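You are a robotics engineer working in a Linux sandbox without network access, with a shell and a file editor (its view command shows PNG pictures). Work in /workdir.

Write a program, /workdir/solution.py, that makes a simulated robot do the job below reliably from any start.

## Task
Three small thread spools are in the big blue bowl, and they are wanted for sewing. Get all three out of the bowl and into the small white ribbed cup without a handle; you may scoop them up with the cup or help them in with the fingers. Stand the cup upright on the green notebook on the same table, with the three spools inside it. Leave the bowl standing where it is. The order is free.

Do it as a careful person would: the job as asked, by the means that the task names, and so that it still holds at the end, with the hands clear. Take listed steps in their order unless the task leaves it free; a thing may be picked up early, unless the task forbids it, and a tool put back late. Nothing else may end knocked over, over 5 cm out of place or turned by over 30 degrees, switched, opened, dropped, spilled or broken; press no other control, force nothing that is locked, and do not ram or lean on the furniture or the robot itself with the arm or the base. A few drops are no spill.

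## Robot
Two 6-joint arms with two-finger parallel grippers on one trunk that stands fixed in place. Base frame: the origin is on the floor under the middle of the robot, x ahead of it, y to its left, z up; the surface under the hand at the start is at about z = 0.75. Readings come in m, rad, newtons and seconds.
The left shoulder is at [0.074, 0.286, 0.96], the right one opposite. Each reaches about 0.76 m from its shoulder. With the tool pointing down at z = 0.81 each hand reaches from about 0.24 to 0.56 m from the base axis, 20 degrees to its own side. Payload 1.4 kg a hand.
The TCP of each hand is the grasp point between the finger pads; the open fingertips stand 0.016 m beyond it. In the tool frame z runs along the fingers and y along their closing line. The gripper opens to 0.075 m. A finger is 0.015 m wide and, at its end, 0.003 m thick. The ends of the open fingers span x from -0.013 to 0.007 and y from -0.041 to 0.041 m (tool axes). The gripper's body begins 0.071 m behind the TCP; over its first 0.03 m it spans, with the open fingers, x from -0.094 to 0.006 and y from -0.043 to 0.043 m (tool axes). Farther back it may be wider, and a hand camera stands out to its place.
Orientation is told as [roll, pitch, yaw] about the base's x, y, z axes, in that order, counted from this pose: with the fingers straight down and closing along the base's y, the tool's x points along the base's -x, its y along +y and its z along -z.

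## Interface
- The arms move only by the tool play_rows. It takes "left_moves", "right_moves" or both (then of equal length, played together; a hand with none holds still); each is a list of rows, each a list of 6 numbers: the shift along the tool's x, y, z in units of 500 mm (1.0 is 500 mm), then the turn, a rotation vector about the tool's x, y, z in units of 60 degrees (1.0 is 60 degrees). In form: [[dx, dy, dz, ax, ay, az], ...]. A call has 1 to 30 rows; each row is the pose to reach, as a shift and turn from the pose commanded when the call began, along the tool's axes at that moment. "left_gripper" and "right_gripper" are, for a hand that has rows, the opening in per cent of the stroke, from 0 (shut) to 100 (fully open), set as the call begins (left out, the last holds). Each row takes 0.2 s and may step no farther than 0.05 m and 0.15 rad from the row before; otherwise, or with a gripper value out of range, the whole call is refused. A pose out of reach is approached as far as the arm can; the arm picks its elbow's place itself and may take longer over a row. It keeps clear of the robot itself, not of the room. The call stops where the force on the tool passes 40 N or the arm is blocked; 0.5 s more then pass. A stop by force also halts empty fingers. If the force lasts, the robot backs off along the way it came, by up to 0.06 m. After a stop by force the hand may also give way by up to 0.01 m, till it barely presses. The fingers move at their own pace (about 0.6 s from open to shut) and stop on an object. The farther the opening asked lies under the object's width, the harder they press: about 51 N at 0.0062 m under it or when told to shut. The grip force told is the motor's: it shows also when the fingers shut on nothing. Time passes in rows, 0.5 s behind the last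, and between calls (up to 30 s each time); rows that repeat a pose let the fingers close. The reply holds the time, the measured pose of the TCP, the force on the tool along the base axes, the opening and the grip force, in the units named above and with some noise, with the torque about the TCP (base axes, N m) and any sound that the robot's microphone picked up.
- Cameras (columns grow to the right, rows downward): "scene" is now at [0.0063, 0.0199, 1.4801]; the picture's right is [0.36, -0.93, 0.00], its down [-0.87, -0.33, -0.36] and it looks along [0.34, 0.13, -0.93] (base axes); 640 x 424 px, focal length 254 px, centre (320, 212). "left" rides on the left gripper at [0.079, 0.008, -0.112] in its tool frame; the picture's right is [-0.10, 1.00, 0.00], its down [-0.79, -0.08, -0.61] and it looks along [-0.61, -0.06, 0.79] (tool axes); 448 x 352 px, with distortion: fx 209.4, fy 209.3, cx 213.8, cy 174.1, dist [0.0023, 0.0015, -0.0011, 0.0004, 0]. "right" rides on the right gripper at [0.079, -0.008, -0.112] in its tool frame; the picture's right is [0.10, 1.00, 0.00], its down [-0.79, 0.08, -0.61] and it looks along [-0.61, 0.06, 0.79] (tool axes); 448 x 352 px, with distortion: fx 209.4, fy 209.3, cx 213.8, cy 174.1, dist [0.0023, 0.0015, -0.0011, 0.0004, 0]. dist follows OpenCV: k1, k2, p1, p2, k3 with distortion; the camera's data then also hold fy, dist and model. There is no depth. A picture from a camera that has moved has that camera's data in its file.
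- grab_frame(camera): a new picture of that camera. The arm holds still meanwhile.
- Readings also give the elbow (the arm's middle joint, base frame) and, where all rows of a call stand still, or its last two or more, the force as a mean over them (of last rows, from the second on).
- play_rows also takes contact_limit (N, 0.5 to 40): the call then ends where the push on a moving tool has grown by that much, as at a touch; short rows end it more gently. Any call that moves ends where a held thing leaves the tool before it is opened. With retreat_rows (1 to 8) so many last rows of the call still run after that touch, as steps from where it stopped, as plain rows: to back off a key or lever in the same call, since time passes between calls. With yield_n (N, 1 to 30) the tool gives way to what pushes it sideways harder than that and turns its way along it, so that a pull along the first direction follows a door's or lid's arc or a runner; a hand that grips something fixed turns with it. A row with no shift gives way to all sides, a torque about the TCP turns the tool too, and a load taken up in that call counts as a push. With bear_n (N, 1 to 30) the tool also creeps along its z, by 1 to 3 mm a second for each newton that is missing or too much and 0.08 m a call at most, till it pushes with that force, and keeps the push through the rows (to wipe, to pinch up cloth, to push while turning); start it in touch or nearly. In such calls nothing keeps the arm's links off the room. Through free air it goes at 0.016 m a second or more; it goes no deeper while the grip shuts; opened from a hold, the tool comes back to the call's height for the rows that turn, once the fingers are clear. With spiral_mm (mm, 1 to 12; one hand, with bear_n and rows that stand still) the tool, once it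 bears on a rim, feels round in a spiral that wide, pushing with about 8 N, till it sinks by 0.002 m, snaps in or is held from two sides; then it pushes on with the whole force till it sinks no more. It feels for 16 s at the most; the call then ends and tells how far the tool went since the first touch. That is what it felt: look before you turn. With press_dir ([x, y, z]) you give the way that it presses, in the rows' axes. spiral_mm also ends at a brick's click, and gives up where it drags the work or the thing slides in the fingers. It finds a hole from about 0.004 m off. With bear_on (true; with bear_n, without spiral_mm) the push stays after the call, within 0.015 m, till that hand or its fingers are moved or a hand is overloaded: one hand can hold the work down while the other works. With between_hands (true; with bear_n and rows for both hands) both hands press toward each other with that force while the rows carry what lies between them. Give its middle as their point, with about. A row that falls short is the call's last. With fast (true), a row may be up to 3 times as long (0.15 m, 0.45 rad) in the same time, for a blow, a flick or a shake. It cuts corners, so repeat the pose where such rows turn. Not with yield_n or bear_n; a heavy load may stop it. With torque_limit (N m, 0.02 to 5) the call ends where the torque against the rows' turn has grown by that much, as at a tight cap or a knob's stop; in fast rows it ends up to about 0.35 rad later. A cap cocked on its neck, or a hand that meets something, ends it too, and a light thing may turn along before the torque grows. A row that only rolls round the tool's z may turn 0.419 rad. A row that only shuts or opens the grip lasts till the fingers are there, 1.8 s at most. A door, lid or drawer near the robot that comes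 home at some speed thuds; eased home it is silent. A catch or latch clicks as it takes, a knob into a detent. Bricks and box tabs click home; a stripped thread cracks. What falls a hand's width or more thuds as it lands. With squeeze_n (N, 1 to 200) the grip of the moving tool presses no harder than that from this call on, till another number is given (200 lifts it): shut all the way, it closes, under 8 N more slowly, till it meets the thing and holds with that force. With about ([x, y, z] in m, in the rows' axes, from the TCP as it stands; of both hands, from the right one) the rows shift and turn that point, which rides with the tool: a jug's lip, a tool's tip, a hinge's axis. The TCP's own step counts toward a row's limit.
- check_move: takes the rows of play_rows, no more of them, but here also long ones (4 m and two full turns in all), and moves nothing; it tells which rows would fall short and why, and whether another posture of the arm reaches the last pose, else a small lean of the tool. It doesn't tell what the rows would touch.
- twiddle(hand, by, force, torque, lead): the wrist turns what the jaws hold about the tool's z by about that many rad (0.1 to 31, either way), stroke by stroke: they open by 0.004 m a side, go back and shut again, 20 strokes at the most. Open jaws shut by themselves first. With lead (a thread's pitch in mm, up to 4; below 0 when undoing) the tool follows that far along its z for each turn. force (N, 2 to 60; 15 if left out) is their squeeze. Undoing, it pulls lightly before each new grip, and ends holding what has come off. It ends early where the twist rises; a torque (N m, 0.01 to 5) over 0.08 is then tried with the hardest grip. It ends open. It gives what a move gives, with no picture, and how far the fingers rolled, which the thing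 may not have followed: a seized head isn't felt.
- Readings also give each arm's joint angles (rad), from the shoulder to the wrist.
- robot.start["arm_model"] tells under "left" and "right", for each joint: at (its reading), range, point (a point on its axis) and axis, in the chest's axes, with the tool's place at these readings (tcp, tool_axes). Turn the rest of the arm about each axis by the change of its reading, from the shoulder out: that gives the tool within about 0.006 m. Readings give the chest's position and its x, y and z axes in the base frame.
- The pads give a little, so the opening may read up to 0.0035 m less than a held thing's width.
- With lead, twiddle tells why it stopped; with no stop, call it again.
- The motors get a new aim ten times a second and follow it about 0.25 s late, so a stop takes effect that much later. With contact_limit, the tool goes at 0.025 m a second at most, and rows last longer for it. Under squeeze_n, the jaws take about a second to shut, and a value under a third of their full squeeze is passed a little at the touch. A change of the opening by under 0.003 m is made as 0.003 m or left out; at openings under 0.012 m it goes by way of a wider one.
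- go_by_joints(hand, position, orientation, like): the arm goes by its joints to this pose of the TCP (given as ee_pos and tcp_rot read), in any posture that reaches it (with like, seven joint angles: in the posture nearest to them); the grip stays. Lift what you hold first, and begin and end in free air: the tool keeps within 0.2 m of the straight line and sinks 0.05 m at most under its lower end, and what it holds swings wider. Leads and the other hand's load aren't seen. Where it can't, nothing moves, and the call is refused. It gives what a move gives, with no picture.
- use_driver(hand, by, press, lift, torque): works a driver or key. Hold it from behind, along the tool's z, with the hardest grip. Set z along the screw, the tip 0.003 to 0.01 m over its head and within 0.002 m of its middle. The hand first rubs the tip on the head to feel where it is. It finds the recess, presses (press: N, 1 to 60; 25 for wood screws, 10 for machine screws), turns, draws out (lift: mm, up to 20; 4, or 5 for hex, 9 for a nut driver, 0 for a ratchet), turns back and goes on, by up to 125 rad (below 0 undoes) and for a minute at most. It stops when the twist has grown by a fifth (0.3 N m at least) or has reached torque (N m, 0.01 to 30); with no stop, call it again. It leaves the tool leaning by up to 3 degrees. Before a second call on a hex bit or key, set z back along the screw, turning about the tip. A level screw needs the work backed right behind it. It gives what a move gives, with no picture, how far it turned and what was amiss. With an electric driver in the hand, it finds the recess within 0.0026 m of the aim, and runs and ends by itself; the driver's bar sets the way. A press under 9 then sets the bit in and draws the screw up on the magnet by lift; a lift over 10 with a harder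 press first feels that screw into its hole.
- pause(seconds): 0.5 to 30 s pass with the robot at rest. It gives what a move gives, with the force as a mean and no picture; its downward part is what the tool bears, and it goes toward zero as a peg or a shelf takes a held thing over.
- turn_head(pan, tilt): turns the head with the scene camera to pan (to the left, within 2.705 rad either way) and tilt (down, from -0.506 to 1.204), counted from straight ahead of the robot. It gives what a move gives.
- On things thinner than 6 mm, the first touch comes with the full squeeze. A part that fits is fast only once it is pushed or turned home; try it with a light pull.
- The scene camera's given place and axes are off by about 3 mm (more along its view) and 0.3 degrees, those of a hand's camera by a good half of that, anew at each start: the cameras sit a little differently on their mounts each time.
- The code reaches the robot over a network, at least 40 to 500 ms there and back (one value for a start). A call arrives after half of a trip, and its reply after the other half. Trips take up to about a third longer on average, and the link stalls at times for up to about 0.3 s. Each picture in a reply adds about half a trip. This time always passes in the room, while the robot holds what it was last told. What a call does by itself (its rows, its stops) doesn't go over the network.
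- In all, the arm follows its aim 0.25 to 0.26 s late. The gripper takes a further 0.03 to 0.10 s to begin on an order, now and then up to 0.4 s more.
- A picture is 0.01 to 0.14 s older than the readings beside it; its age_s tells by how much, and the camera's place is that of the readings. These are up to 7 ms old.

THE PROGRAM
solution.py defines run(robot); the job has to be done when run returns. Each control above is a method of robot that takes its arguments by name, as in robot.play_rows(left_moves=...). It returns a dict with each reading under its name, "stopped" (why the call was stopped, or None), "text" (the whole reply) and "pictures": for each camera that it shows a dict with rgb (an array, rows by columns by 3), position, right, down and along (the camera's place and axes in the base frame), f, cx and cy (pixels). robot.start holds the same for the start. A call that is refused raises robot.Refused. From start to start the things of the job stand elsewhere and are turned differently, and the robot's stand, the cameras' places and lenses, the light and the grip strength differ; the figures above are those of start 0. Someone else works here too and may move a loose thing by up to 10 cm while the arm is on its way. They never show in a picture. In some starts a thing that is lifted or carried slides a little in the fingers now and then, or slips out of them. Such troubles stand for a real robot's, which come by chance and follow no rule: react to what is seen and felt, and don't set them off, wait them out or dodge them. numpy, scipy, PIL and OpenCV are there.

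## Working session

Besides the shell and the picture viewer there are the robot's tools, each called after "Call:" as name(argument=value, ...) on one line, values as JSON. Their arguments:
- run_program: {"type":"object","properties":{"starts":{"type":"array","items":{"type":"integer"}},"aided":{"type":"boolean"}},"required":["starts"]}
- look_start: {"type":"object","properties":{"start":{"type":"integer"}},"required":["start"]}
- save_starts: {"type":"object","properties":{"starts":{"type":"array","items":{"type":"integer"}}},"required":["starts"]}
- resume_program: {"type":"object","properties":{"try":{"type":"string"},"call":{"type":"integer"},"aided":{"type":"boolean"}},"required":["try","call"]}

Start 0 reads:
time: 0.0
left_ee_pos: [0.2667, 0.0525, 0.9878]
left_tcp_rot: [-0.003, 0.004, -0.005]
left_ft_force: [0.3, -0.7, -0.4]
left_ft_torque: [0.0, 0.01, 0.0]
left_gripper_width: 0.075
left_finger_force: 0.1
left_joint angles: [0.777, 0.311, 0.0, 1.435, 1.396, 1.566, 0.773]
left_elbow: [0.1318, 0.2291, 1.2109]
right_ee_pos: [0.2998, -0.1431, 1.0124]
right_tcp_rot: [0.004, 0.007, 0.004]
right_ft_force: [-0.3, -0.8, 0.1]
right_ft_torque: [0.01, 0.03, 0.0]
right_gripper_width: 0.075
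right_finger_force: 0.0
right_joint angles: [0.503, 0.211, 0.0, 1.463, 1.471, 1.564, 0.499]
right_elbow: [0.1259, -0.264, 1.218]
chest position: [0.0002, 0.0001, 0.9599]
chest axes: [[1.0, 0.0, 0.0], [0.0, 1.0, 0.0], [0.0, 0.0, 1.0]]
head pan, tilt: [0.365, 1.201]
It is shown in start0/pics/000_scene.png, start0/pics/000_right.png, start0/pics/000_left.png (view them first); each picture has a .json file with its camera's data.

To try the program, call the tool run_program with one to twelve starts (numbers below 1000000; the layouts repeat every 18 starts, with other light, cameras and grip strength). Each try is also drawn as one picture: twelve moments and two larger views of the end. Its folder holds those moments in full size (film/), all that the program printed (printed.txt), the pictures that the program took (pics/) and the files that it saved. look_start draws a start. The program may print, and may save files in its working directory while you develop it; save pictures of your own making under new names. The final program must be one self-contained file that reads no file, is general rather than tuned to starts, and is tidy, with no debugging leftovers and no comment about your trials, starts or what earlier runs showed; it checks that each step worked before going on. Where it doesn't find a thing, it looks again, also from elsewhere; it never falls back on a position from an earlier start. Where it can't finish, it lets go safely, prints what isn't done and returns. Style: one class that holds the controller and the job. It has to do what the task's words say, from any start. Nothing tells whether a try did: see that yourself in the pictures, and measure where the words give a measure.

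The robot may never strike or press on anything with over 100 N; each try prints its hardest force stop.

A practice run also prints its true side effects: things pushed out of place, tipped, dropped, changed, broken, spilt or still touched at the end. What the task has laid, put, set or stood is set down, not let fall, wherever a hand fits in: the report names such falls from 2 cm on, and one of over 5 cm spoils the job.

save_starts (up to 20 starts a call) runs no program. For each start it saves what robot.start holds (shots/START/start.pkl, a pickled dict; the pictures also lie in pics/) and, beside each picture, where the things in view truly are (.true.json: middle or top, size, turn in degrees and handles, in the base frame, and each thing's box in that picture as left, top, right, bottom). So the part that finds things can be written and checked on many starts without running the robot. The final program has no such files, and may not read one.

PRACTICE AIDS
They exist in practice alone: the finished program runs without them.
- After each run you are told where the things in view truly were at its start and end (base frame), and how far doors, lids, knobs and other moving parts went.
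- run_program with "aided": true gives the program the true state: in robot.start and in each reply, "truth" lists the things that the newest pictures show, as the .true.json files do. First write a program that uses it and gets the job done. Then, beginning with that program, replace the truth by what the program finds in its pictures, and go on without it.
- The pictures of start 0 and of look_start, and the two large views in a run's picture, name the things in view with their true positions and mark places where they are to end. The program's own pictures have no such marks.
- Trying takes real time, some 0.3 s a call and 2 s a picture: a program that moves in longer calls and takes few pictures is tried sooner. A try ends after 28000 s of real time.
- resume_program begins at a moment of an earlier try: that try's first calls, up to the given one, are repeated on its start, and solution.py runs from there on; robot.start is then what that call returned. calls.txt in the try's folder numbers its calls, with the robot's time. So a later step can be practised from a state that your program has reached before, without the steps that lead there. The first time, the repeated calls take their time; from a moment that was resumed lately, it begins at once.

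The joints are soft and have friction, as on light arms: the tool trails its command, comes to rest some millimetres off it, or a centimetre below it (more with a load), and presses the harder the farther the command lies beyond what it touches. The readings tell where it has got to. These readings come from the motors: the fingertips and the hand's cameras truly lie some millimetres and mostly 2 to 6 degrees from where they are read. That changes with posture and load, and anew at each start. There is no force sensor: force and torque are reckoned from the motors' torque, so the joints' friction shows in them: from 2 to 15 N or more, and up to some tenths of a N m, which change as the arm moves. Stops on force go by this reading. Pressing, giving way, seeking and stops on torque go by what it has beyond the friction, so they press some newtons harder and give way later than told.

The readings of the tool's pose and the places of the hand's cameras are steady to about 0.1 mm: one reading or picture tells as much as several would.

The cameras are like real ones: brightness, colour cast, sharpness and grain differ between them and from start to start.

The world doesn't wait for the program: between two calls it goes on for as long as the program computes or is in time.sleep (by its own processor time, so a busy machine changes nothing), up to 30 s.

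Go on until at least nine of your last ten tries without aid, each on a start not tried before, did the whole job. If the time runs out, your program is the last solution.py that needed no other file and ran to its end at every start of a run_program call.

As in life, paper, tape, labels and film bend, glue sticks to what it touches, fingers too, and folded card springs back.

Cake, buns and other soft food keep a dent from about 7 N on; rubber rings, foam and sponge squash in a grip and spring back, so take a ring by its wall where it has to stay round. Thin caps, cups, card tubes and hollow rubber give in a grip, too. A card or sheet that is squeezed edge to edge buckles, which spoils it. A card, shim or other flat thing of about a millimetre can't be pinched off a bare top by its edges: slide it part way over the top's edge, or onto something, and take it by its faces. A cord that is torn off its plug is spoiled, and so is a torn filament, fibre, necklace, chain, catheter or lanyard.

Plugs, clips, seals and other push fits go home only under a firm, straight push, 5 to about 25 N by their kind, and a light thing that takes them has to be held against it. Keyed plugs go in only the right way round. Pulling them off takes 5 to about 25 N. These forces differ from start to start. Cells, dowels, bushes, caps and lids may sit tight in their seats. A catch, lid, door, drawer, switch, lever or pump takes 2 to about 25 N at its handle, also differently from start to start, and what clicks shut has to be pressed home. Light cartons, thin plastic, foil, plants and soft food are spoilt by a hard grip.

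```bash
cd /workdir; ls -laR . | head -50; cat start0/pics/*.json; nproc; python3 -V; python3 -c "import numpy, scipy, cv2; print(numpy.__version__, scipy.__version__, cv2.__version__)"
```

```text
.:
total 16
drwxr-xr-x  4 agent agent 4096 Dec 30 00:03 .
drwxr-xr-x 22 root  root  4096 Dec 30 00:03 ..
drwxr-xr-x  2 agent agent 4096 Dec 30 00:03 pics
drwxr-xr-x  3 agent agent 4096 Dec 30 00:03 start0

./pics:
total 8
drwxr-xr-x 2 agent agent 4096 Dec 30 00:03 .
drwxr-xr-x 4 agent agent 4096 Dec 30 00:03 ..

./start0:
total 12
drwxr-xr-x 3 agent agent 4096 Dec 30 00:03 .
drwxr-xr-x 4 agent agent 4096 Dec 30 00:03 ..
drwxr-xr-x 2 agent agent 4096 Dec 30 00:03 pics

./start0/pics:
total 912
drwxr-xr-x 2 agent agent   4096 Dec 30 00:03 .
drwxr-xr-x 3 agent agent   4096 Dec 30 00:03 ..
-rw-r--r-- 1 agent agent    278 Jan  1  1970 000_left.json
-rw-r--r-- 1 agent agent 271778 Jan  1  1970 000_left.png
-rw-r--r-- 1 agent agent    277 Jan  1  1970 000_right.json
-rw-r--r-- 1 agent agent 218635 Jan  1  1970 000_right.png
-rw-r--r-- 1 agent agent    197 Jan  1  1970 000_scene.json
-rw-r--r-- 1 agent agent 416858 Jan  1  1970 000_scene.png
{"position": [0.1867, 0.0605, 1.1004], "right": [0.1014, 0.9949, -0.0048], "down": [0.7885, -0.0774, 0.6102], "along": [0.6067, -0.0657, -0.7923], "f": 209.4, "cx": 213.8, "cy": 174.1, "fy": 209.3, "dist": [0.0023, 0.0015, -0.0011, 0.0004, 0], "model": "radial", "age_s": 0.051}{"position": [0.2203, -0.1516, 1.1248], "right": [-0.1016, 0.9949, 0.0034], "down": [0.7907, 0.0787, 0.6072], "along": [0.6037, 0.0644, -0.7946], "f": 209.4, "cx": 213.8, "cy": 174.1, "fy": 209.3, "dist": [0.0023, 0.0015, -0.0011, 0.0004, 0], "model": "radial", "age_s": 0.029}{"position": [0.0063, 0.0199, 1.4801], "right": [0.3567, -0.9342, 0.0], "down": [-0.8707, -0.3325,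 -0.3624], "along": [0.3385, 0.1293, -0.932], "f": 253.9, "cx": 320.0, "cy": 212.0, "age_s": 0.036}2
Python 3.13.15
2.3.5 1.16.1 4.12.0
```

View /workdir/start0/pics/000_scene.png

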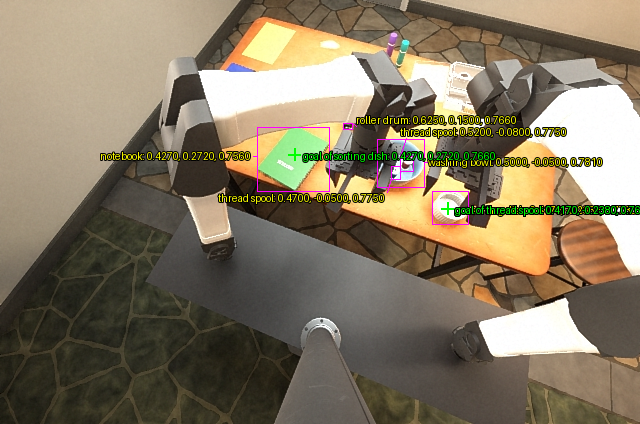

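View /workdir/start0/pics/000_right.png

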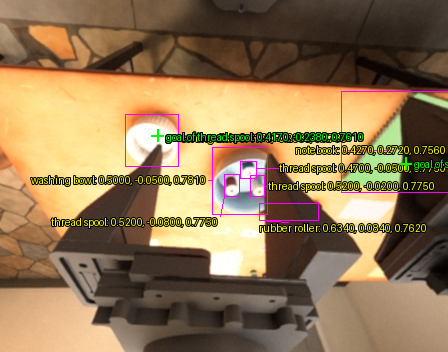

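View /workdir/start0/pics/000_left.png

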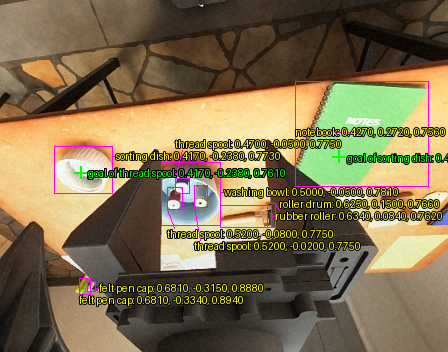

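Call:
save_starts(starts=[0,1,2,3,4,5,6,7,8,9,10,11,12,13,14,15,16,17])

```text
shots/0: start.pkl, pics/000_scene.true.json, pics/000_right.true.json, pics/000_left.true.json
shots/1: start.pkl, pics/000_scene.true.json, pics/000_right.true.json, pics/000_left.true.json
shots/2: start.pkl, pics/000_scene.true.json, pics/000_right.true.json, pics/000_left.true.json
shots/3: start.pkl, pics/000_scene.true.json, pics/000_right.true.json, pics/000_left.true.json
shots/4: start.pkl, pics/000_scene.true.json, pics/000_right.true.json, pics/000_left.true.json
shots/5: start.pkl, pics/000_scene.true.json, pics/000_right.true.json, pics/000_left.true.json
shots/6: start.pkl, pics/000_scene.true.json, pics/000_right.true.json, pics/000_left.true.json
shots/7: start.pkl, pics/000_scene.true.json, pics/000_right.true.json, pics/000_left.true.json
shots/8: start.pkl, pics/000_scene.true.json, pics/000_right.true.json, pics/000_left.true.json
shots/9: start.pkl, pics/000_scene.true.json, pics/000_right.true.json, pics/000_left.true.json
shots/10: start.pkl, pics/000_scene.true.json, pics/000_right.true.json, pics/000_left.true.json
shots/11: start.pkl, pics/000_scene.true.json, pics/000_right.true.json, pics/000_left.true.json
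shots/12: start.pkl, pics/000_scene.true.json, pics/000_right.true.json, pics/000_left.true.json
shots/13: start.pkl, pics/000_scene.true.json, pics/000_right.true.json, pics/000_left.true.json
shots/14: start.pkl, pics/000_scene.true.json, pics/000_right.true.json, pics/000_left.true.json
shots/15: start.pkl, pics/000_scene.true.json, pics/000_right.true.json, pics/000_left.true.json
shots/16: start.pkl, pics/000_scene.true.json, pics/000_right.true.json, pics/000_left.true.json
shots/17: start.pkl, pics/000_scene.true.json, pics/000_right.true.json, pics/000_left.true.json
```

```bash
cd /workdir; ls -R shots/0; cat shots/0/pics/000_scene.true.json; echo; cat shots/0/pics/000_right.true.json; python3 -c "
import pickle
s=pickle.load(open('shots/0/start.pkl','rb'))
for k,v in s.items():
    if k=='pictures':
        for c,p in v.items(): print(c,{kk:(vv if kk!='rgb' else vv.shape) for kk,vv in p.items()})
    else: print(k,repr(v))
"
```

```text
shots/0:
pics
start.pkl

shots/0/pics:
000_left.json
000_left.png
000_left.true.json
000_right.json
000_right.png
000_right.true.json
000_scene.json
000_scene.png
000_scene.true.json
{"time_s": 0.0, "things": [{"name": "thread spool", "centre": [0.52, -0.08, 0.775], "size": [0.028, 0.028, 0.043], "yaw": 90.0, "tilt": 0, "foot_top_z": [0.754, 0.797], "box": [400, 156, 413, 171]}, {"name": "sorting dish", "centre": [0.417, -0.238, 0.773], "size": [0.09, 0.088, 0.046], "yaw": 96.0, "tilt": 0, "foot_top_z": [0.75, 0.796], "box": [432, 191, 468, 224]}, {"name": "thread spool", "centre": [0.52, -0.02, 0.775], "size": [0.028, 0.028, 0.043], "yaw": 90.0, "tilt": 0, "foot_top_z": [0.754, 0.797]}, {"name": "thread spool", "centre": [0.47, -0.05, 0.775], "size": [0.028, 0.028, 0.043], "yaw": 90.0, "tilt": 0, "foot_top_z": [0.754, 0.797],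 "box": [391, 166, 400, 179]}, {"name": "notebook", "centre": [0.427, 0.272, 0.756], "size": [0.155, 0.21, 0.013], "yaw": 79.0, "tilt": 0, "foot_top_z": [0.75, 0.763], "box": [257, 127, 329, 191]}, {"name": "washing bowl", "centre": [0.5, -0.05, 0.781], "size": [0.15, 0.146, 0.063], "yaw": 90.0, "tilt": 0, "foot_top_z": [0.75, 0.813], "box": [377, 139, 424, 187]}, {"name": "rubber roller", "centre": [0.634, 0.084, 0.762], "size": [0.146, 0.072, 0.023], "yaw": 98.0, "tilt": 1, "foot_top_z": [0.75, 0.775]}, {"name": "roller drum", "centre": [0.625, 0.15, 0.766], "moves": "turns", "axis": [-0.99, -0.14, 0.0], "pivot": [0.625, 0.15, 0.766], "now": 0.6, "shut_open": [0.0, 360.0], "box": [343, 123, 352, 129]}, {"name": "felt pen cap", "centre": [0.681, -0.315, 0.888], "size": [0.011, 0.011, 0.034], "yaw": -141.0, "tilt": 8, "foot_top_z": [0.87, 0.906]}, {"name": "felt pen cap", "centre": [0.681, -0.334, 0.894], "size": [0.011, 0.011, 0.034], "yaw": -91.0, "tilt": 8, "foot_top_z": [0.877, 0.912]}]}
{"time_s": 0.0, "things": [{"name": "thread spool", "centre": [0.52, -0.08, 0.775], "size": [0.028, 0.028, 0.043], "yaw": 90.0, "tilt": 0, "foot_top_z": [0.754, 0.797], "box": [224, 174, 239, 196]}, {"name": "sorting dish", "centre": [0.417, -0.238, 0.773], "size": [0.09, 0.088, 0.046], "yaw": 96.0, "tilt": 0, "foot_top_z": [0.75, 0.796], "box": [125, 114, 178, 166]}, {"name": "thread spool", "centre": [0.52, -0.02, 0.775], "size": [0.028, 0.028, 0.043], "yaw": 90.0, "tilt": 0, "foot_top_z": [0.754, 0.797], "box": [250, 175, 264, 196]}, {"name": "thread spool", "centre": [0.47, -0.05, 0.775], "size": [0.028, 0.028, 0.043], "yaw": 90.0, "tilt": 0, "foot_top_z": [0.754, 0.797], "box": [240, 161, 256, 178]}, {"name": "notebook", "centre": [0.427, 0.272, 0.756], "size": [0.155, 0.21, 0.013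], "yaw": 79.0, "tilt": 0, "foot_top_z": [0.75, 0.763], "box": [341, 91, 449, 192]}, {"name": "washing bowl", "centre": [0.5, -0.05, 0.781], "size": [0.15, 0.146, 0.063], "yaw": 90.0, "tilt": 0, "foot_top_z": [0.75, 0.813], "box": [212, 147, 267, 214]}, {"name": "rubber roller", "centre": [0.634, 0.084, 0.762], "size": [0.146, 0.072, 0.023], "yaw": 98.0, "tilt": 1, "foot_top_z": [0.75, 0.775], "box": [259, 203, 318, 220]}, {"name": "roller drum", "centre": [0.625, 0.15, 0.766], "moves": "turns", "axis": [-0.99, -0.14, 0.0], "pivot": [0.625, 0.15, 0.766], "now": 0.6, "shut_open": [0.0, 360.0]}, {"name": "felt pen cap", "centre": [0.681, -0.315, 0.888], "size": [0.011, 0.011, 0.034], "yaw": -141.0, "tilt": 8, "foot_top_z": [0.87, 0.906]}, {"name": "felt pen cap", "centre": [0.681, -0.334, 0.894], "size": [0.011, 0.011, 0.034], "yaw": -91.0, "tilt": 8, "foot_top_z": [0.877, 0.912]}]}stopped None
text 'time: 0.0\nleft_ee_pos: [0.2667, 0.0525, 0.9878]\nleft_tcp_rot: [-0.003, 0.004, -0.005]\nleft_ft_force: [0.3, -0.7, -0.4]\nleft_ft_torque: [0.0, 0.01, 0.0]\nleft_gripper_width: 0.075\nleft_finger_force: 0.1\nleft_joint angles: [0.777, 0.311, 0.0, 1.435, 1.396, 1.566, 0.773]\nleft_elbow: [0.1318, 0.2291, 1.2109]\nright_ee_pos: [0.2998, -0.1431, 1.0124]\nright_tcp_rot: [0.004, 0.007, 0.004]\nright_ft_force: [-0.3, -0.8, 0.1]\nright_ft_torque: [0.01, 0.03, 0.0]\nright_gripper_width: 0.075\nright_finger_force: 0.0\nright_joint angles: [0.503, 0.211, 0.0, 1.463, 1.471, 1.564, 0.499]\nright_elbow: [0.1259, -0.264, 1.218]\nchest position: [0.0002, 0.0001, 0.9599]\nchest axes: [[1.0, 0.0, 0.0], [0.0, 1.0, 0.0], [0.0, 0.0, 1.0]]\nhead pan, tilt: [0.365, 1.201]'
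time 0.0
left_ee_pos [0.2667, 0.0525, 0.9878]
left_tcp_rot [-0.003, 0.004, -0.005]
left_ft_force [0.3, -0.7, -0.4]
left_ft_torque [0.0, 0.01, 0.0]
left_gripper_width 0.075
left_finger_force 0.1
left_joint angles [0.777, 0.311, 0.0, 1.435, 1.396, 1.566, 0.773]
left_elbow [0.1318, 0.2291, 1.2109]
right_ee_pos [0.2998, -0.1431, 1.0124]
right_tcp_rot [0.004, 0.007, 0.004]
right_ft_force [-0.3, -0.8, 0.1]
right_ft_torque [0.01, 0.03, 0.0]
right_gripper_width 0.075
right_finger_force 0.0
right_joint angles [0.503, 0.211, 0.0, 1.463, 1.471, 1.564, 0.499]
right_elbow [0.1259, -0.264, 1.218]
chest position [0.0002, 0.0001, 0.9599]
chest axes [[1.0, 0.0, 0.0], [0.0, 1.0, 0.0], [0.0, 0.0, 1.0]]
head pan, tilt [0.365, 1.201]
scene {'position': array([0.0063, 0.0199, 1.4801]), 'right': array([ 0.3567, -0.9342,  0.    ]), 'down': array([-0.8707, -0.3325, -0.3624]), 'along': array([ 0.3385,  0.1293, -0.932 ]), 'f': 253.9, 'cx': 320.0, 'cy': 212.0, 'age_s': 0.036, 'rgb': (424, 640, 3)}
right {'position': array([ 0.2203, -0.1516,  1.1248]), 'right': array([-0.1016,  0.9949,  0.0034]), 'down': array([0.7907, 0.0787, 0.6072]), 'along': array([ 0.6037,  0.0644, -0.7946]), 'f': 209.4, 'cx': 213.8, 'cy': 174.1, 'fy': 209.3, 'dist': array([ 0.0023,  0.0015, -0.0011,  0.0004,  0.    ]), 'model': 'radial', 'age_s': 0.029, 'rgb': (352, 448, 3)}
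left {'position': array([0.1867, 0.0605, 1.1004]), 'right': array([ 0.1014,  0.9949, -0.0048]), 'down': array([ 0.7885, -0.0774,  0.6102]), 'along': array([ 0.6067, -0.0657, -0.7923]), 'f': 209.4, 'cx': 213.8, 'cy': 174.1, 'fy': 209.3, 'dist': array([ 0.0023,  0.0015, -0.0011,  0.0004,  0.    ]), 'model': 'radial', 'age_s': 0.051, 'rgb': (352, 448, 3)}
arm_model {'left': {'at': [0.77702, 0.31067, 0.0, 1.43449, 1.39609, 1.56608, 0.77248], 'range': [[-2.58309, 3.01942], [-1.53589, 2.05949], [0.0, 0.0], [0.03491, 3.05433], [-1.53589, 1.53589], [0.03491, 3.10669], [-2.05949, 2.05949]], 'point': [[0.06, 0.3, -0.0409], [0.0742, 0.286, 0.0], [0.0742, 0.286, 0.0], [0.1318, 0.2294, 0.2514], [0.3113, 0.0529, 0.2679], [0.3394, 0.0252, 0.1939], [0.3112, 0.0528, 0.1586]], 'axis': [[0.0, 0.0, -1.0], [0.7012, 0.713, 0.0], [0.0, 0.0, 0.0], [0.7012, 0.713, 0.0], [0.7012, 0.713, 0.0], [0.713, -0.7012, 0.0002], [0.0032, 0.0036, 1.0]], 'slides': [False, False, False, False, False, False, False], 'tcp': [0.2667, 0.0525, 0.0278], 'tool_axes': [[-1.0, 0.0046, 0.0032], [0.0046, 1.0, -0.0036], [-0.0032, -0.0036, -1.0]]}, 'right': {'at': [0.50231, 0.21153, 0.0, 1.46328, 1.47096, 1.56399, 0.49847], 'range': [[-2.58309, 3.01942], [-1.53589, 2.05949], [0.0, 0.0], [0.03491, 3.05433], [-1.53589, 1.53589], [0.03491, 3.10669], [-2.05949, 2.05949]], 'point': [[0.06, -0.3, -0.0409], [0.0775, -0.2903, 0.0], [0.0775, -0.2903, 0.0], [0.1261, -0.2637, 0.2581], [0.3451, -0.1434, 0.2923], [0.3795, -0.1245, 0.2182], [0.3446, -0.1434, 0.183]], 'axis': [[0.0, 0.0, 1.0], [-0.4814, 0.8765, 0.0], [0.0, 0.0, 0.0], [-0.4814, 0.8765, 0.0], [-0.4814, 0.8765, 0.0], [-0.8765, -0.4814, 0.0043], [-0.007, 0.0039, -1.0]], 'slides': [False, False, False, False, False, False, False], 'tcp': [0.2997, -0.1431, 0.0523], 'tool_axes':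 [[-1.0, -0.0038, 0.007], [-0.0037, 1.0, 0.0039], [-0.007, 0.0039, -1.0]]}}
```

```bash
cd /workdir; cat > tab.py <<'E'
import json,pickle,glob,sys
for i in map(int,sys.argv[1:]):
    s=pickle.load(open(f'shots/{i}/start.pkl','rb'))
    t=json.load(open(f'shots/{i}/pics/000_scene.true.json'))
    print('==',i,s['left_ee_pos'],s['left_tcp_rot'],s['right_ee_pos'],s['right_tcp_rot'],s['head pan, tilt'],s['chest position'],s['pictures']['scene']['position'],s['pictures']['scene']['f'],s['pictures']['left']['f'])
    for th in sorted(t['things'],key=lambda a:a['name']):
        print('   ',th['name'],th['centre'],th.get('size'),th.get('yaw'),th.get('tilt'),th.get('foot_top_z'))
E
python3 tab.py $(seq 0 17)
```

```text
== 0 [0.2667, 0.0525, 0.9878] [-0.003, 0.004, -0.005] [0.2998, -0.1431, 1.0124] [0.004, 0.007, 0.004] [0.365, 1.201] [0.0002, 0.0001, 0.9599] [0.0063 0.0199 1.4801] 253.9 209.4
    felt pen cap [0.681, -0.315, 0.888] [0.011, 0.011, 0.034] -141.0 8 [0.87, 0.906]
    felt pen cap [0.681, -0.334, 0.894] [0.011, 0.011, 0.034] -91.0 8 [0.877, 0.912]
    notebook [0.427, 0.272, 0.756] [0.155, 0.21, 0.013] 79.0 0 [0.75, 0.763]
    roller drum [0.625, 0.15, 0.766] None None None None
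    rubber roller [0.634, 0.084, 0.762] [0.146, 0.072, 0.023] 98.0 1 [0.75, 0.775]
    sorting dish [0.417, -0.238, 0.773] [0.09, 0.088, 0.046] 96.0 0 [0.75, 0.796]
    thread spool [0.52, -0.08, 0.775] [0.028, 0.028, 0.043] 90.0 0 [0.754, 0.797]
    thread spool [0.52, -0.02, 0.775] [0.028, 0.028, 0.043] 90.0 0 [0.754, 0.797]
    thread spool [0.47, -0.05, 0.775] [0.028, 0.028, 0.043] 90.0 0 [0.754, 0.797]
    washing bowl [0.5, -0.05, 0.781] [0.15, 0.146, 0.063] 90.0 0 [0.75, 0.813]
== 1 [0.3154, 0.1062, 0.988] [-0.01, 0.0, -0.002] [0.3114, -0.2406, 0.987] [0.007, 0.002, 0.0] [0.101, 0.916] [0.0001, 0.0, 0.96] [0.0283 0.0075 1.4988] 304.2 209.4
    felt pen cap [0.732, -0.315, 0.888] [0.011, 0.011, 0.034] -141.0 8 [0.87, 0.906]
    felt pen cap [0.731, -0.333, 0.894] [0.011, 0.011, 0.034] -91.0 8 [0.877, 0.912]
    gel pen cap [0.742, -0.297, 0.882] [0.01, 0.01, 0.034] 172.0 8 [0.865, 0.9]
    notebook [0.465, 0.27, 0.756] [0.155, 0.21, 0.013] -141.0 0 [0.75, 0.763]
    roller drum [0.675, 0.15, 0.766] None None None None
    rubber roller [0.684, 0.084, 0.762] [0.146, 0.072, 0.023] 98.0 1 [0.75, 0.775]
    sorting dish [0.593, -0.321, 0.773] [0.09, 0.088, 0.046] 141.0 0 [0.75, 0.796]
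    thread spool [0.57, -0.08, 0.775] [0.028, 0.028, 0.043] 90.0 0 [0.754, 0.797]
    thread spool [0.57, -0.02, 0.775] [0.028, 0.028, 0.043] 90.0 0 [0.754, 0.797]
    thread spool [0.52, -0.05, 0.775] [0.028, 0.028, 0.043] 90.0 0 [0.754, 0.797]
    washing bowl [0.55, -0.05, 0.781] [0.15, 0.146, 0.063] 90.0 0 [0.75, 0.813]
== 2 [0.2596, 0.0795, 0.9881] [-0.009, 0.002, -0.005] [0.287, -0.169, 1.0128] [0.009, 0.0, 0.002] [0.082, 0.969] [-0.0002, 0.0, 0.96] [0.0254 0.006  1.495 ] 328.9 209.4
    notebook [0.496, 0.234, 0.756] [0.155, 0.21, 0.013] 164.0 0 [0.75, 0.763]
    sorting dish [0.608, -0.339, 0.773] [0.09, 0.088, 0.046] -175.0 0 [0.75, 0.796]
    thread spool [0.57, -0.08, 0.775] [0.028, 0.028, 0.043] 90.0 0 [0.754, 0.797]
    thread spool [0.57, -0.02, 0.775] [0.028, 0.028, 0.043] 90.0 0 [0.754, 0.797]
    thread spool [0.52, -0.05, 0.775] [0.028, 0.028, 0.043] 90.0 0 [0.754, 0.797]
    washing bowl [0.55, -0.05, 0.781] [0.15, 0.146, 0.063] 90.0 0 [0.75, 0.813]
== 3 [0.306, 0.1313, 0.9879] [-0.011, -0.002, -0.002] [0.2935, -0.1587, 0.9879] [0.014, -0.005, 0.002] [-0.017, 1.145] [-0.0, 0.0, 0.9601] [ 1.4000e-02 -1.1000e-03  1.4834e+00] 305.3 209.4
    ballpoint pen cap [0.706, -0.237, 0.876] [0.009, 0.009, 0.034] 128.0 8 [0.859, 0.894]
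    felt pen [0.691, -0.266, 0.827] [0.009, 0.009, 0.146] -141.0 8 [0.754, 0.9]
    felt pen [0.69, -0.281, 0.83] [0.009, 0.009, 0.152] -91.0 8 [0.754, 0.906]
    felt pen cap [0.682, -0.265, 0.888] [0.011, 0.011, 0.034] -141.0 8 [0.87, 0.906]
    felt pen cap [0.681, -0.283, 0.894] [0.011, 0.011, 0.034] -91.0 8 [0.877, 0.912]
    felt pen cap [0.692, -0.3, 0.886] [0.011, 0.011, 0.034] -41.0 8 [0.869, 0.904]
    gel pen cap [0.692, -0.247, 0.882] [0.01, 0.01, 0.034] 172.0 8 [0.865, 0.9]
    notebook [0.414, 0.36, 0.756] [0.155, 0.21, 0.013] -111.0 0 [0.75, 0.763]
    roller drum [0.625, 0.2, 0.766] None None None None
    rubber roller [0.634, 0.134, 0.762] [0.146, 0.072, 0.023] 98.0 1 [0.75, 0.775]
    sorting dish [0.495, -0.293, 0.773] [0.09, 0.088, 0.046] -8.0 0 [0.75, 0.796]
    thread spool [0.52, -0.03, 0.775] [0.028, 0.028, 0.043] 90.0 0 [0.754, 0.797]
    thread spool [0.52, 0.03, 0.775] [0.028, 0.028, 0.043] 90.0 0 [0.754, 0.797]
    thread spool [0.47, 0.0, 0.775] [0.028, 0.028, 0.043] 90.0 0 [0.754, 0.797]
    washing bowl [0.5, 0.0, 0.781] [0.15, 0.146, 0.063] 90.0 0 [0.75, 0.813]
== 4 [0.2695, 0.0495, 0.9877] [0.002, -0.009, -0.002] [0.3309, -0.2136, 0.9874] [0.007, 0.002, 0.0] [-0.12, 1.201] [-0.0001, -0.0002, 0.9602] [ 0.0096 -0.0067  1.4801] 250.8 209.4
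    ballpoint pen cap [0.656, -0.337, 0.876] [0.009, 0.009, 0.034] 127.0 8 [0.859, 0.894]
    felt pen [0.64, -0.366, 0.827] [0.009, 0.009, 0.146] -141.0 8 [0.754, 0.9]
    felt pen [0.64, -0.381, 0.83] [0.009, 0.009, 0.152] -91.0 8 [0.754, 0.906]
    felt pen cap [0.631, -0.365, 0.888] [0.011, 0.011, 0.034] -141.0 8 [0.87, 0.906]
    felt pen cap [0.631, -0.384, 0.894] [0.011, 0.011, 0.034] -91.0 8 [0.877, 0.912]
    felt pen cap [0.642, -0.401, 0.886] [0.011, 0.011, 0.034] -41.0 8 [0.869, 0.904]
    gel pen cap [0.642, -0.347, 0.882] [0.01, 0.01, 0.034] 172.0 8 [0.865, 0.9]
    notebook [0.367, 0.238, 0.756] [0.155, 0.21, 0.013] 126.0 0 [0.75, 0.763]
    permanent marker cap [0.67, -0.374, 0.877] [0.012, 0.012, 0.034] 90.0 0 [0.86, 0.894]
    roller drum [0.575, 0.1, 0.766] None None None None
    rubber roller [0.584, 0.034, 0.762] [0.146, 0.072, 0.023] 98.0 1 [0.75, 0.775]
    sorting dish [0.503, -0.321, 0.773] [0.09, 0.088, 0.046] 127.0 0 [0.75, 0.796]
    thread spool [0.47, -0.13, 0.775] [0.028, 0.028, 0.043] 90.0 0 [0.754, 0.797]
    thread spool [0.47, -0.07, 0.775] [0.028, 0.028, 0.043] 90.0 0 [0.754, 0.797]
    thread spool [0.42, -0.1, 0.775] [0.028, 0.028, 0.043] 90.0 0 [0.754, 0.797]
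    washing bowl [0.45, -0.1, 0.781] [0.15, 0.146, 0.063] 90.0 0 [0.75, 0.813]
== 5 [0.316, 0.1049, 0.9882] [-0.009, 0.0, -0.005] [0.3151, -0.2368, 0.9872] [0.007, 0.0, -0.002] [0.236, 1.194] [-0.0001, -0.0, 0.96] [0.0089 0.0131 1.4806] 286.6 209.4
    ballpoint pen cap [0.706, -0.287, 0.876] [0.009, 0.009, 0.034] 127.0 8 [0.859, 0.894]
    felt pen [0.69, -0.316, 0.827] [0.009, 0.009, 0.146] -141.0 8 [0.754, 0.9]
    felt pen [0.69, -0.331, 0.83] [0.009, 0.009, 0.152] -91.0 8 [0.754, 0.906]
    felt pen cap [0.681, -0.315, 0.888] [0.011, 0.011, 0.034] -141.0 8 [0.87, 0.906]
    felt pen cap [0.681, -0.334, 0.894] [0.011, 0.011, 0.034] -91.0 8 [0.877, 0.912]
    felt pen cap [0.692, -0.351, 0.886] [0.011, 0.011, 0.034] -41.0 8 [0.869, 0.904]
    gel pen [0.698, -0.302, 0.824] [0.009, 0.009, 0.14] 172.0 8 [0.754, 0.894]
    gel pen cap [0.692, -0.297, 0.882] [0.01, 0.01, 0.034] 172.0 8 [0.865, 0.9]
    notebook [0.424, 0.325, 0.756] [0.155, 0.21, 0.013] 35.0 0 [0.75, 0.763]
    roller drum [0.625, 0.15, 0.766] None None None None
    rubber roller [0.634, 0.084, 0.762] [0.146, 0.072, 0.023] 98.0 1 [0.75, 0.775]
    sorting dish [0.438, -0.339, 0.773] [0.09, 0.088, 0.046] 133.0 0 [0.75, 0.796]
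    thread spool [0.52, -0.08, 0.775] [0.028, 0.028, 0.043] 90.0 0 [0.754, 0.797]
    thread spool [0.52, -0.02, 0.775] [0.028, 0.028, 0.043] 90.0 0 [0.754, 0.797]
    thread spool [0.47, -0.05, 0.775] [0.028, 0.028, 0.043] 90.0 0 [0.754, 0.797]
    washing bowl [0.5, -0.05, 0.781] [0.15, 0.146, 0.063] 90.0 0 [0.75, 0.813]
== 6 [0.2651, 0.068, 0.9876] [0.0, -0.007, -0.002] [0.2915, -0.1624, 0.987] [0.005, 0.002, -0.002] [-0.171, 0.974] [0.0001, 0.0, 0.9601] [ 0.0242 -0.0121  1.4946] 288.3 209.4
    notebook [0.509, 0.269, 0.756] [0.155, 0.21, 0.013] 19.0 0 [0.75, 0.763]
    sorting dish [0.535, -0.278, 0.773] [0.09, 0.088, 0.046] 22.0 0 [0.75, 0.796]
    thread spool [0.57, -0.08, 0.775] [0.028, 0.028, 0.043] 90.0 0 [0.754, 0.797]
    thread spool [0.57, -0.02, 0.775] [0.028, 0.028, 0.043] 90.0 0 [0.754, 0.797]
    thread spool [0.52, -0.05, 0.775] [0.028, 0.028, 0.043] 90.0 0 [0.754, 0.797]
    washing bowl [0.55, -0.05, 0.781] [0.15, 0.146, 0.063] 90.0 0 [0.75, 0.813]
== 7 [0.2701, 0.0432, 0.9878] [0.002, -0.007, -0.005] [0.2757, -0.2807, 0.9866] [0.005, 0.003, 0.0] [0.101, 1.04] [0.0, 0.0001, 0.9599] [0.0208 0.0067 1.4901] 302.8 209.4
    ballpoint pen cap [0.706, -0.337, 0.876] [0.009, 0.009, 0.034] 127.0 8 [0.859, 0.894]
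    felt pen cap [0.681, -0.365, 0.888] [0.011, 0.011, 0.034] -141.0 8 [0.87, 0.906]
    felt pen cap [0.681, -0.384, 0.894] [0.011, 0.011, 0.034] -91.0 8 [0.877, 0.912]
    felt pen cap [0.692, -0.401, 0.886] [0.011, 0.011, 0.034] -41.0 8 [0.869, 0.904]
    gel pen cap [0.692, -0.347, 0.882] [0.01, 0.01, 0.034] 172.0 8 [0.865, 0.9]
    notebook [0.416, 0.143, 0.756] [0.155, 0.21, 0.013] 166.0 0 [0.75, 0.763]
    roller drum [0.625, 0.1, 0.766] None None None None
    rubber roller [0.634, 0.034, 0.762] [0.146, 0.072, 0.023] 98.0 1 [0.75, 0.775]
    sorting dish [0.417, -0.335, 0.773] [0.09, 0.088, 0.046] 80.0 0 [0.75, 0.796]
    thread spool [0.52, -0.13, 0.775] [0.028, 0.028, 0.043] 90.0 0 [0.754, 0.797]
    thread spool [0.52, -0.07, 0.775] [0.028, 0.028, 0.043] 90.0 0 [0.754, 0.797]
    thread spool [0.47, -0.1, 0.775] [0.028, 0.028, 0.043] 90.0 0 [0.754, 0.797]
    washing bowl [0.5, -0.1, 0.781] [0.15, 0.146, 0.063] 90.0 0 [0.75, 0.813]
== 8 [0.3087, 0.1235, 0.9876] [-0.005, 0.005, -0.002] [0.2894, -0.1647, 0.9871] [0.005, 0.002, 0.002] [-0.028, 1.201] [-0.0, 0.0001, 0.96] [ 0.0099 -0.0016  1.4802] 325.4 209.4
    ballpoint pen cap [0.656, -0.237, 0.876] [0.009, 0.009, 0.034] 128.0 8 [0.859, 0.894]
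    felt pen [0.641, -0.266, 0.827] [0.009, 0.009, 0.146] -141.0 8 [0.754, 0.9]
    felt pen [0.64, -0.281, 0.83] [0.009, 0.009, 0.152] -91.0 8 [0.754, 0.906]
    felt pen cap [0.632, -0.265, 0.888] [0.011, 0.011, 0.034] -141.0 8 [0.87, 0.906]
    felt pen cap [0.631, -0.283, 0.894] [0.011, 0.011, 0.034] -91.0 8 [0.877, 0.912]
    felt pen cap [0.642, -0.3, 0.886] [0.011, 0.011, 0.034] -41.0 8 [0.869, 0.904]
    gel pen cap [0.642, -0.247, 0.882] [0.01, 0.01, 0.034] 172.0 8 [0.865, 0.9]
    notebook [0.402, 0.214, 0.756] [0.155, 0.21, 0.013] -167.0 0 [0.75, 0.763]
    permanent marker cap [0.67, -0.273, 0.877] [0.012, 0.012, 0.034] 90.0 0 [0.86, 0.894]
    roller drum [0.575, 0.2, 0.766] None None None None
    rubber roller [0.584, 0.134, 0.762] [0.146, 0.072, 0.023] 98.0 1 [0.75, 0.775]
    sorting dish [0.491, -0.152, 0.773] [0.09, 0.088, 0.046] -64.0 0 [0.75, 0.796]
    thread spool [0.47, -0.03, 0.775] [0.028, 0.028, 0.043] 90.0 0 [0.754, 0.797]
    thread spool [0.47, 0.03, 0.775] [0.028, 0.028, 0.043] 90.0 0 [0.754, 0.797]
    thread spool [0.42, 0.0, 0.775] [0.028, 0.028, 0.043] 90.0 0 [0.754, 0.797]
    washing bowl [0.45, 0.0, 0.781] [0.15, 0.146, 0.063] 90.0 0 [0.75, 0.813]
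== 9 [0.3131, 0.1179, 0.9877] [0.0, -0.007, 0.0] [0.286, -0.1722, 0.9871] [0.007, -0.002, 0.0] [-0.115, 1.201] [0.0, -0.0001, 0.96] [ 0.0096 -0.0064  1.4802] 285.9 209.4
    ballpoint pen cap [0.706, -0.237, 0.876] [0.009, 0.009, 0.034] 128.0 8 [0.859, 0.894]
    felt pen cap [0.682, -0.265, 0.888] [0.011, 0.011, 0.034] -141.0 8 [0.87, 0.906]
    felt pen cap [0.681, -0.283, 0.894] [0.011, 0.011, 0.034] -91.0 8 [0.877, 0.912]
    felt pen cap [0.692, -0.3, 0.886] [0.011, 0.011, 0.034] -41.0 8 [0.869, 0.904]
    gel pen cap [0.692, -0.247, 0.882] [0.01, 0.01, 0.034] 172.0 8 [0.865, 0.9]
    notebook [0.409, 0.237, 0.756] [0.155, 0.21, 0.013] -175.0 0 [0.75, 0.763]
    roller drum [0.625, 0.2, 0.766] None None None None
    rubber roller [0.634, 0.134, 0.762] [0.146, 0.072, 0.023] 98.0 1 [0.75, 0.775]
    sorting dish [0.489, -0.235, 0.773] [0.09, 0.088, 0.046] 119.0 0 [0.75, 0.796]
    thread spool [0.52, -0.03, 0.775] [0.028, 0.028, 0.043] 90.0 0 [0.754, 0.797]
    thread spool [0.52, 0.03, 0.775] [0.028, 0.028, 0.043] 90.0 0 [0.754, 0.797]
    thread spool [0.47, 0.0, 0.775] [0.028, 0.028, 0.043] 90.0 0 [0.754, 0.797]
    washing bowl [0.5, 0.0, 0.781] [0.15, 0.146, 0.063] 90.0 0 [0.75, 0.813]
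== 10 [0.2714, 0.0345, 0.9881] [0.0, -0.008, -0.003] [0.2817, -0.1781, 1.0115] [0.011, -0.002, 0.002] [0.099, 0.929] [0.0001, -0.0002, 0.9598] [0.0276 0.0073 1.4979] 290.1 209.4
    notebook [0.449, 0.211, 0.756] [0.155, 0.21, 0.013] 70.0 0 [0.75, 0.763]
    roller drum [0.625, 0.1, 0.766] None None None None
    rubber roller [0.634, 0.034, 0.762] [0.146, 0.072, 0.023] 98.0 1 [0.75, 0.775]
    sorting dish [0.385, -0.295, 0.773] [0.09, 0.088, 0.046] 1.0 0 [0.75, 0.796]
    thread spool [0.52, -0.13, 0.775] [0.028, 0.028, 0.043] 90.0 0 [0.754, 0.797]
    thread spool [0.52, -0.07, 0.775] [0.028, 0.028, 0.043] 90.0 0 [0.754, 0.797]
    thread spool [0.47, -0.1, 0.775] [0.028, 0.028, 0.043] 90.0 0 [0.754, 0.797]
    washing bowl [0.5, -0.1, 0.781] [0.15, 0.146, 0.063] 90.0 0 [0.75, 0.813]
== 11 [0.2667, 0.0609, 0.9873] [0.004, -0.005, -0.004] [0.312, -0.2414, 1.021] [0.009, -0.004, -0.002] [0.283, 0.902] [-0.0001, -0.0001, 0.96] [0.0264 0.021  1.4998] 257.0 209.4
    ballpoint pen cap [0.706, -0.287, 0.876] [0.009, 0.009, 0.034] 127.0 8 [0.859, 0.894]
    felt pen [0.69, -0.316, 0.827] [0.009, 0.009, 0.146] -141.0 8 [0.754, 0.9]
    felt pen [0.69, -0.331, 0.83] [0.009, 0.009, 0.152] -91.0 8 [0.754, 0.906]
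    felt pen cap [0.681, -0.315, 0.888] [0.011, 0.011, 0.034] -141.0 8 [0.87, 0.906]
    felt pen cap [0.681, -0.334, 0.894] [0.011, 0.011, 0.034] -91.0 8 [0.877, 0.912]
    felt pen cap [0.692, -0.351, 0.886] [0.011, 0.011, 0.034] -41.0 8 [0.869, 0.904]
    gel pen cap [0.692, -0.297, 0.882] [0.01, 0.01, 0.034] 172.0 8 [0.865, 0.9]
    notebook [0.417, 0.237, 0.756] [0.155, 0.21, 0.013] 125.0 0 [0.75, 0.763]
    permanent marker cap [0.72, -0.324, 0.877] [0.012, 0.012, 0.034] 90.0 0 [0.86, 0.894]
    roller drum [0.625, 0.15, 0.766] None None None None
    rubber roller [0.634, 0.084, 0.762] [0.146, 0.072, 0.023] 98.0 1 [0.75, 0.775]
    sorting dish [0.513, -0.313, 0.773] [0.09, 0.088, 0.046] -123.0 0 [0.75, 0.796]
    thread spool [0.52, -0.08, 0.775] [0.028, 0.028, 0.043] 90.0 0 [0.754, 0.797]
    thread spool [0.52, -0.02, 0.775] [0.028, 0.028, 0.043] 90.0 0 [0.754, 0.797]
    thread spool [0.47, -0.05, 0.775] [0.028, 0.028, 0.043] 90.0 0 [0.754, 0.797]
    washing bowl [0.5, -0.05, 0.781] [0.15, 0.146, 0.063] 90.0 0 [0.75, 0.813]
== 12 [0.2678, 0.056, 0.9878] [0.0, -0.007, -0.006] [0.2972, -0.2588, 0.9873] [0.007, -0.002, 0.0] [-0.061, 0.869] [0.0001, -0.0001, 0.9599] [ 0.031  -0.0047  1.5025] 327.0 209.4
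    notebook [0.484, 0.15, 0.756] [0.155, 0.21, 0.013] -127.0 0 [0.75, 0.763]
    sorting dish [0.537, -0.369, 0.773] [0.09, 0.088, 0.046] 93.0 0 [0.75, 0.796]
    thread spool [0.57, -0.13, 0.775] [0.028, 0.028, 0.043] 90.0 0 [0.754, 0.797]
    thread spool [0.57, -0.07, 0.775] [0.028, 0.028, 0.043] 90.0 0 [0.754, 0.797]
    thread spool [0.52, -0.1, 0.775] [0.028, 0.028, 0.043] 90.0 0 [0.754, 0.797]
    washing bowl [0.55, -0.1, 0.781] [0.15, 0.146, 0.063] 90.0 0 [0.75, 0.813]
== 13 [0.3121, 0.1208, 0.9871] [0.007, -0.002, 0.001] [0.3349, -0.2084, 0.9902] [0.005, 0.0, 0.002] [0.024, 0.871] [0.0002, 0.0001, 0.9601] [0.0311 0.0019 1.5023] 280.6 209.4
    ballpoint pen cap [0.756, -0.287, 0.876] [0.009, 0.009, 0.034] 127.0 8 [0.859, 0.894]
    felt pen cap [0.731, -0.315, 0.888] [0.011, 0.011, 0.034] -141.0 8 [0.87, 0.906]
    felt pen cap [0.731, -0.334, 0.894] [0.011, 0.011, 0.034] -91.0 8 [0.877, 0.912]
    felt pen cap [0.742, -0.351, 0.886] [0.011, 0.011, 0.034] -41.0 8 [0.869, 0.904]
    gel pen cap [0.742, -0.297, 0.882] [0.01, 0.01, 0.034] 172.0 8 [0.865, 0.9]
    notebook [0.45, 0.167, 0.756] [0.155, 0.21, 0.013] 6.0 0 [0.75, 0.763]
    roller drum [0.675, 0.15, 0.766] None None None None
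    rubber roller [0.684, 0.084, 0.762] [0.146, 0.072, 0.023] 98.0 1 [0.75, 0.775]
    sorting dish [0.577, -0.238, 0.773] [0.09, 0.088, 0.046] 36.0 0 [0.75, 0.796]
    thread spool [0.57, -0.08, 0.775] [0.028, 0.028, 0.043] 90.0 0 [0.754, 0.797]
    thread spool [0.57, -0.02, 0.775] [0.028, 0.028, 0.043] 90.0 0 [0.754, 0.797]
    thread spool [0.52, -0.05, 0.775] [0.028, 0.028, 0.043] 90.0 0 [0.754, 0.797]
    washing bowl [0.55, -0.05, 0.781] [0.15, 0.146, 0.063] 90.0 0 [0.75, 0.813]
== 14 [0.2706, 0.0245, 0.9891] [0.009, 0.0, -0.003] [0.2901, -0.2666, 0.9871] [0.005, 0.0, 0.0] [0.119, 1.201] [0.0001, -0.0001, 0.9599] [0.0095 0.0066 1.4802] 280.6 209.4
    ballpoint pen cap [0.656, -0.337, 0.876] [0.009, 0.009, 0.034] 127.0 8 [0.859, 0.894]
    felt pen [0.64, -0.381, 0.83] [0.009, 0.009, 0.152] -91.0 8 [0.754, 0.906]
    felt pen cap [0.631, -0.365, 0.888] [0.011, 0.011, 0.034] -141.0 8 [0.87, 0.906]
    felt pen cap [0.631, -0.384, 0.894] [0.011, 0.011, 0.034] -91.0 8 [0.877, 0.912]
    felt pen cap [0.642, -0.401, 0.886] [0.011, 0.011, 0.034] -41.0 8 [0.869, 0.904]
    gel pen cap [0.642, -0.347, 0.882] [0.01, 0.01, 0.034] 172.0 8 [0.865, 0.9]
    notebook [0.367, 0.242, 0.756] [0.155, 0.21, 0.013] 150.0 0 [0.75, 0.763]
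    permanent marker cap [0.67, -0.374, 0.877] [0.012, 0.012, 0.034] 90.0 0 [0.86, 0.894]
    roller drum [0.575, 0.1, 0.766] None None None None
    rubber roller [0.584, 0.034, 0.762] [0.146, 0.072, 0.023] 98.0 1 [0.75, 0.775]
    sorting dish [0.393, -0.379, 0.773] [0.09, 0.088, 0.046] -32.0 0 [0.75, 0.796]
    thread spool [0.47, -0.13, 0.775] [0.028, 0.028, 0.043] 90.0 0 [0.754, 0.797]
    thread spool [0.47, -0.07, 0.775] [0.028, 0.028, 0.043] 90.0 0 [0.754, 0.797]
    thread spool [0.42, -0.1, 0.775] [0.028, 0.028, 0.043] 90.0 0 [0.754, 0.797]
    washing bowl [0.45, -0.1, 0.781] [0.15, 0.146, 0.063] 90.0 0 [0.75, 0.813]
    whiteboard marker cap [0.67, -0.391, 0.871] [0.018, 0.018, 0.036] 28.0 0 [0.853, 0.889]
== 15 [0.2649, 0.0606, 0.988] [-0.009, 0.002, -0.004] [0.3065, -0.1396, 0.9908] [0.007, -0.021, 0.003] [0.07, 0.873] [-0.0001, -0.0, 0.9602] [0.0308 0.0053 1.5021] 319.4 209.4
    ballpoint pen cap [0.706, -0.287, 0.876] [0.009, 0.009, 0.034] 128.0 8 [0.859, 0.894]
    felt pen cap [0.682, -0.315, 0.888] [0.011, 0.011, 0.034] -141.0 8 [0.87, 0.906]
    felt pen cap [0.681, -0.333, 0.894] [0.011, 0.011, 0.034] -91.0 8 [0.877, 0.912]
    gel pen cap [0.692, -0.297, 0.882] [0.01, 0.01, 0.034] 172.0 8 [0.865, 0.9]
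    notebook [0.443, 0.304, 0.756] [0.155, 0.21, 0.013] 159.0 0 [0.75, 0.763]
    roller drum [0.625, 0.15, 0.766] None None None None
    rubber roller [0.634, 0.084, 0.762] [0.146, 0.072, 0.023] 98.0 1 [0.75, 0.775]
    sorting dish [0.517, -0.239, 0.773] [0.09, 0.088, 0.046] 61.0 0 [0.75, 0.796]
    thread spool [0.52, -0.08, 0.775] [0.028, 0.028, 0.043] 90.0 0 [0.754, 0.797]
    thread spool [0.52, -0.02, 0.775] [0.028, 0.028, 0.043] 90.0 0 [0.754, 0.797]
    thread spool [0.47, -0.05, 0.775] [0.028, 0.028, 0.043] 90.0 0 [0.754, 0.797]
    washing bowl [0.5, -0.05, 0.781] [0.15, 0.146, 0.063] 90.0 0 [0.75, 0.813]
== 16 [0.2701, 0.0445, 0.988] [0.0, -0.009, -0.004] [0.2878, -0.1693, 0.9872] [0.007, 0.0, 0.0] [0.253, 0.913] [-0.0001, 0.0001, 0.96] [0.0265 0.0188 1.4991] 310.2 209.4
    ballpoint pen cap [0.656, -0.287, 0.876] [0.009, 0.009, 0.034] 128.0 8 [0.859, 0.894]
    felt pen [0.641, -0.316, 0.827] [0.009, 0.009, 0.146] -141.0 8 [0.754, 0.9]
    felt pen [0.64, -0.331, 0.83] [0.009, 0.009, 0.152] -91.0 8 [0.754, 0.906]
    felt pen cap [0.632, -0.315, 0.888] [0.011, 0.011, 0.034] -141.0 8 [0.87, 0.906]
    felt pen cap [0.631, -0.333, 0.894] [0.011, 0.011, 0.034] -91.0 8 [0.877, 0.912]
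    felt pen cap [0.642, -0.35, 0.886] [0.011, 0.011, 0.034] -41.0 8 [0.869, 0.904]
    gel pen cap [0.642, -0.297, 0.882] [0.01, 0.01, 0.034] 172.0 8 [0.865, 0.9]
    notebook [0.385, 0.297, 0.756] [0.155, 0.21, 0.013] 140.0 0 [0.75, 0.763]
    permanent marker cap [0.67, -0.323, 0.877] [0.012, 0.012, 0.034] 90.0 0 [0.86, 0.894]
    roller drum [0.575, 0.15, 0.766] None None None None
    rubber roller [0.584, 0.084, 0.762] [0.146, 0.072, 0.023] 98.0 1 [0.75, 0.775]
    sorting dish [0.465, -0.285, 0.773] [0.09, 0.088, 0.046] 0.0 0 [0.75, 0.796]
    thread spool [0.47, -0.08, 0.775] [0.028, 0.028, 0.043] 90.0 0 [0.754, 0.797]
    thread spool [0.47, -0.02, 0.775] [0.028, 0.028, 0.043] 90.0 0 [0.754, 0.797]
    thread spool [0.42, -0.05, 0.775] [0.028, 0.028, 0.043] 90.0 0 [0.754, 0.797]
    washing bowl [0.45, -0.05, 0.781] [0.15, 0.146, 0.063] 90.0 0 [0.75, 0.813]
== 17 [0.2682, 0.0529, 0.9876] [0.0, -0.005, -0.005] [0.3421, -0.2495, 0.9876] [0.009, -0.005, 0.0] [0.019, 0.827] [0.0, -0.0001, 0.96] [3.3300e-02 1.5000e-03 1.5057e+00] 249.1 209.4
    ballpoint pen cap [0.756, -0.287, 0.876] [0.009, 0.009, 0.034] 127.0 8 [0.859, 0.894]
    felt pen [0.74, -0.316, 0.827] [0.009, 0.009, 0.146] -141.0 8 [0.754, 0.9]
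    felt pen [0.74, -0.331, 0.83] [0.009, 0.009, 0.152] -91.0 8 [0.754, 0.906]
    felt pen cap [0.731, -0.315, 0.888] [0.011, 0.011, 0.034] -141.0 8 [0.87, 0.906]
    felt pen cap [0.731, -0.334, 0.894] [0.011, 0.011, 0.034] -91.0 8 [0.877, 0.912]
    felt pen cap [0.742, -0.351, 0.886] [0.011, 0.011, 0.034] -41.0 8 [0.869, 0.904]
    gel pen cap [0.742, -0.297, 0.882] [0.01, 0.01, 0.034] 172.0 8 [0.865, 0.9]
    notebook [0.455, 0.167, 0.756] [0.155, 0.21, 0.013] 24.0 0 [0.75, 0.763]
    permanent marker cap [0.77, -0.324, 0.877] [0.012, 0.012, 0.034] 90.0 0 [0.86, 0.894]
    sorting dish [0.557, -0.27, 0.773] [0.09, 0.088, 0.046] -80.0 0 [0.75, 0.796]
    thread spool [0.57, -0.08, 0.775] [0.028, 0.028, 0.043] 90.0 0 [0.754, 0.797]
    thread spool [0.57, -0.02, 0.775] [0.028, 0.028, 0.043] 90.0 0 [0.754, 0.797]
    thread spool [0.52, -0.05, 0.775] [0.028, 0.028, 0.043] 90.0 0 [0.754, 0.797]
    washing bowl [0.55, -0.05, 0.781] [0.15, 0.146, 0.063] 90.0 0 [0.75, 0.813]
```

```bash
cd /workdir; cat > mont.py <<'E'
import sys,cv2,numpy as np
def mont(files,out,cols=3,scale=1.0):
    ims=[cv2.imread(f) for f in files]
    ims=[cv2.resize(i,None,fx=scale,fy=scale,interpolation=cv2.INTER_CUBIC if scale>1 else cv2.INTER_AREA) for i in ims]
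    h=max(i.shape[0] for i in ims);w=max(i.shape[1] for i in ims)
    rows=(len(ims)+cols-1)//cols
    M=np.zeros((rows*h,cols*w,3),np.uint8)
    for k,i in enumerate(ims):
        cv2.putText(i,files[k][-32:],(3,12),0,0.4,(0,255,255),1)
        M[k//cols*h:k//cols*h+i.shape[0],k%cols*w:k%cols*w+i.shape[1]]=i
    cv2.imwrite(out,M)
if __name__=='__main__':
    mont(sys.argv[4:],sys.argv[1],int(sys.argv[2]),float(sys.argv[3]))
E
python3 mont.py /tmp/m1.png 3 1 $(for i in $(seq 0 8); do echo shots/$i/pics/000_scene.png; done);python3 mont.py /tmp/m2.png 3 1 $(for i in $(seq 9 17); do echo shots/$i/pics/000_scene.png; done)
```

```text
(no output)
```

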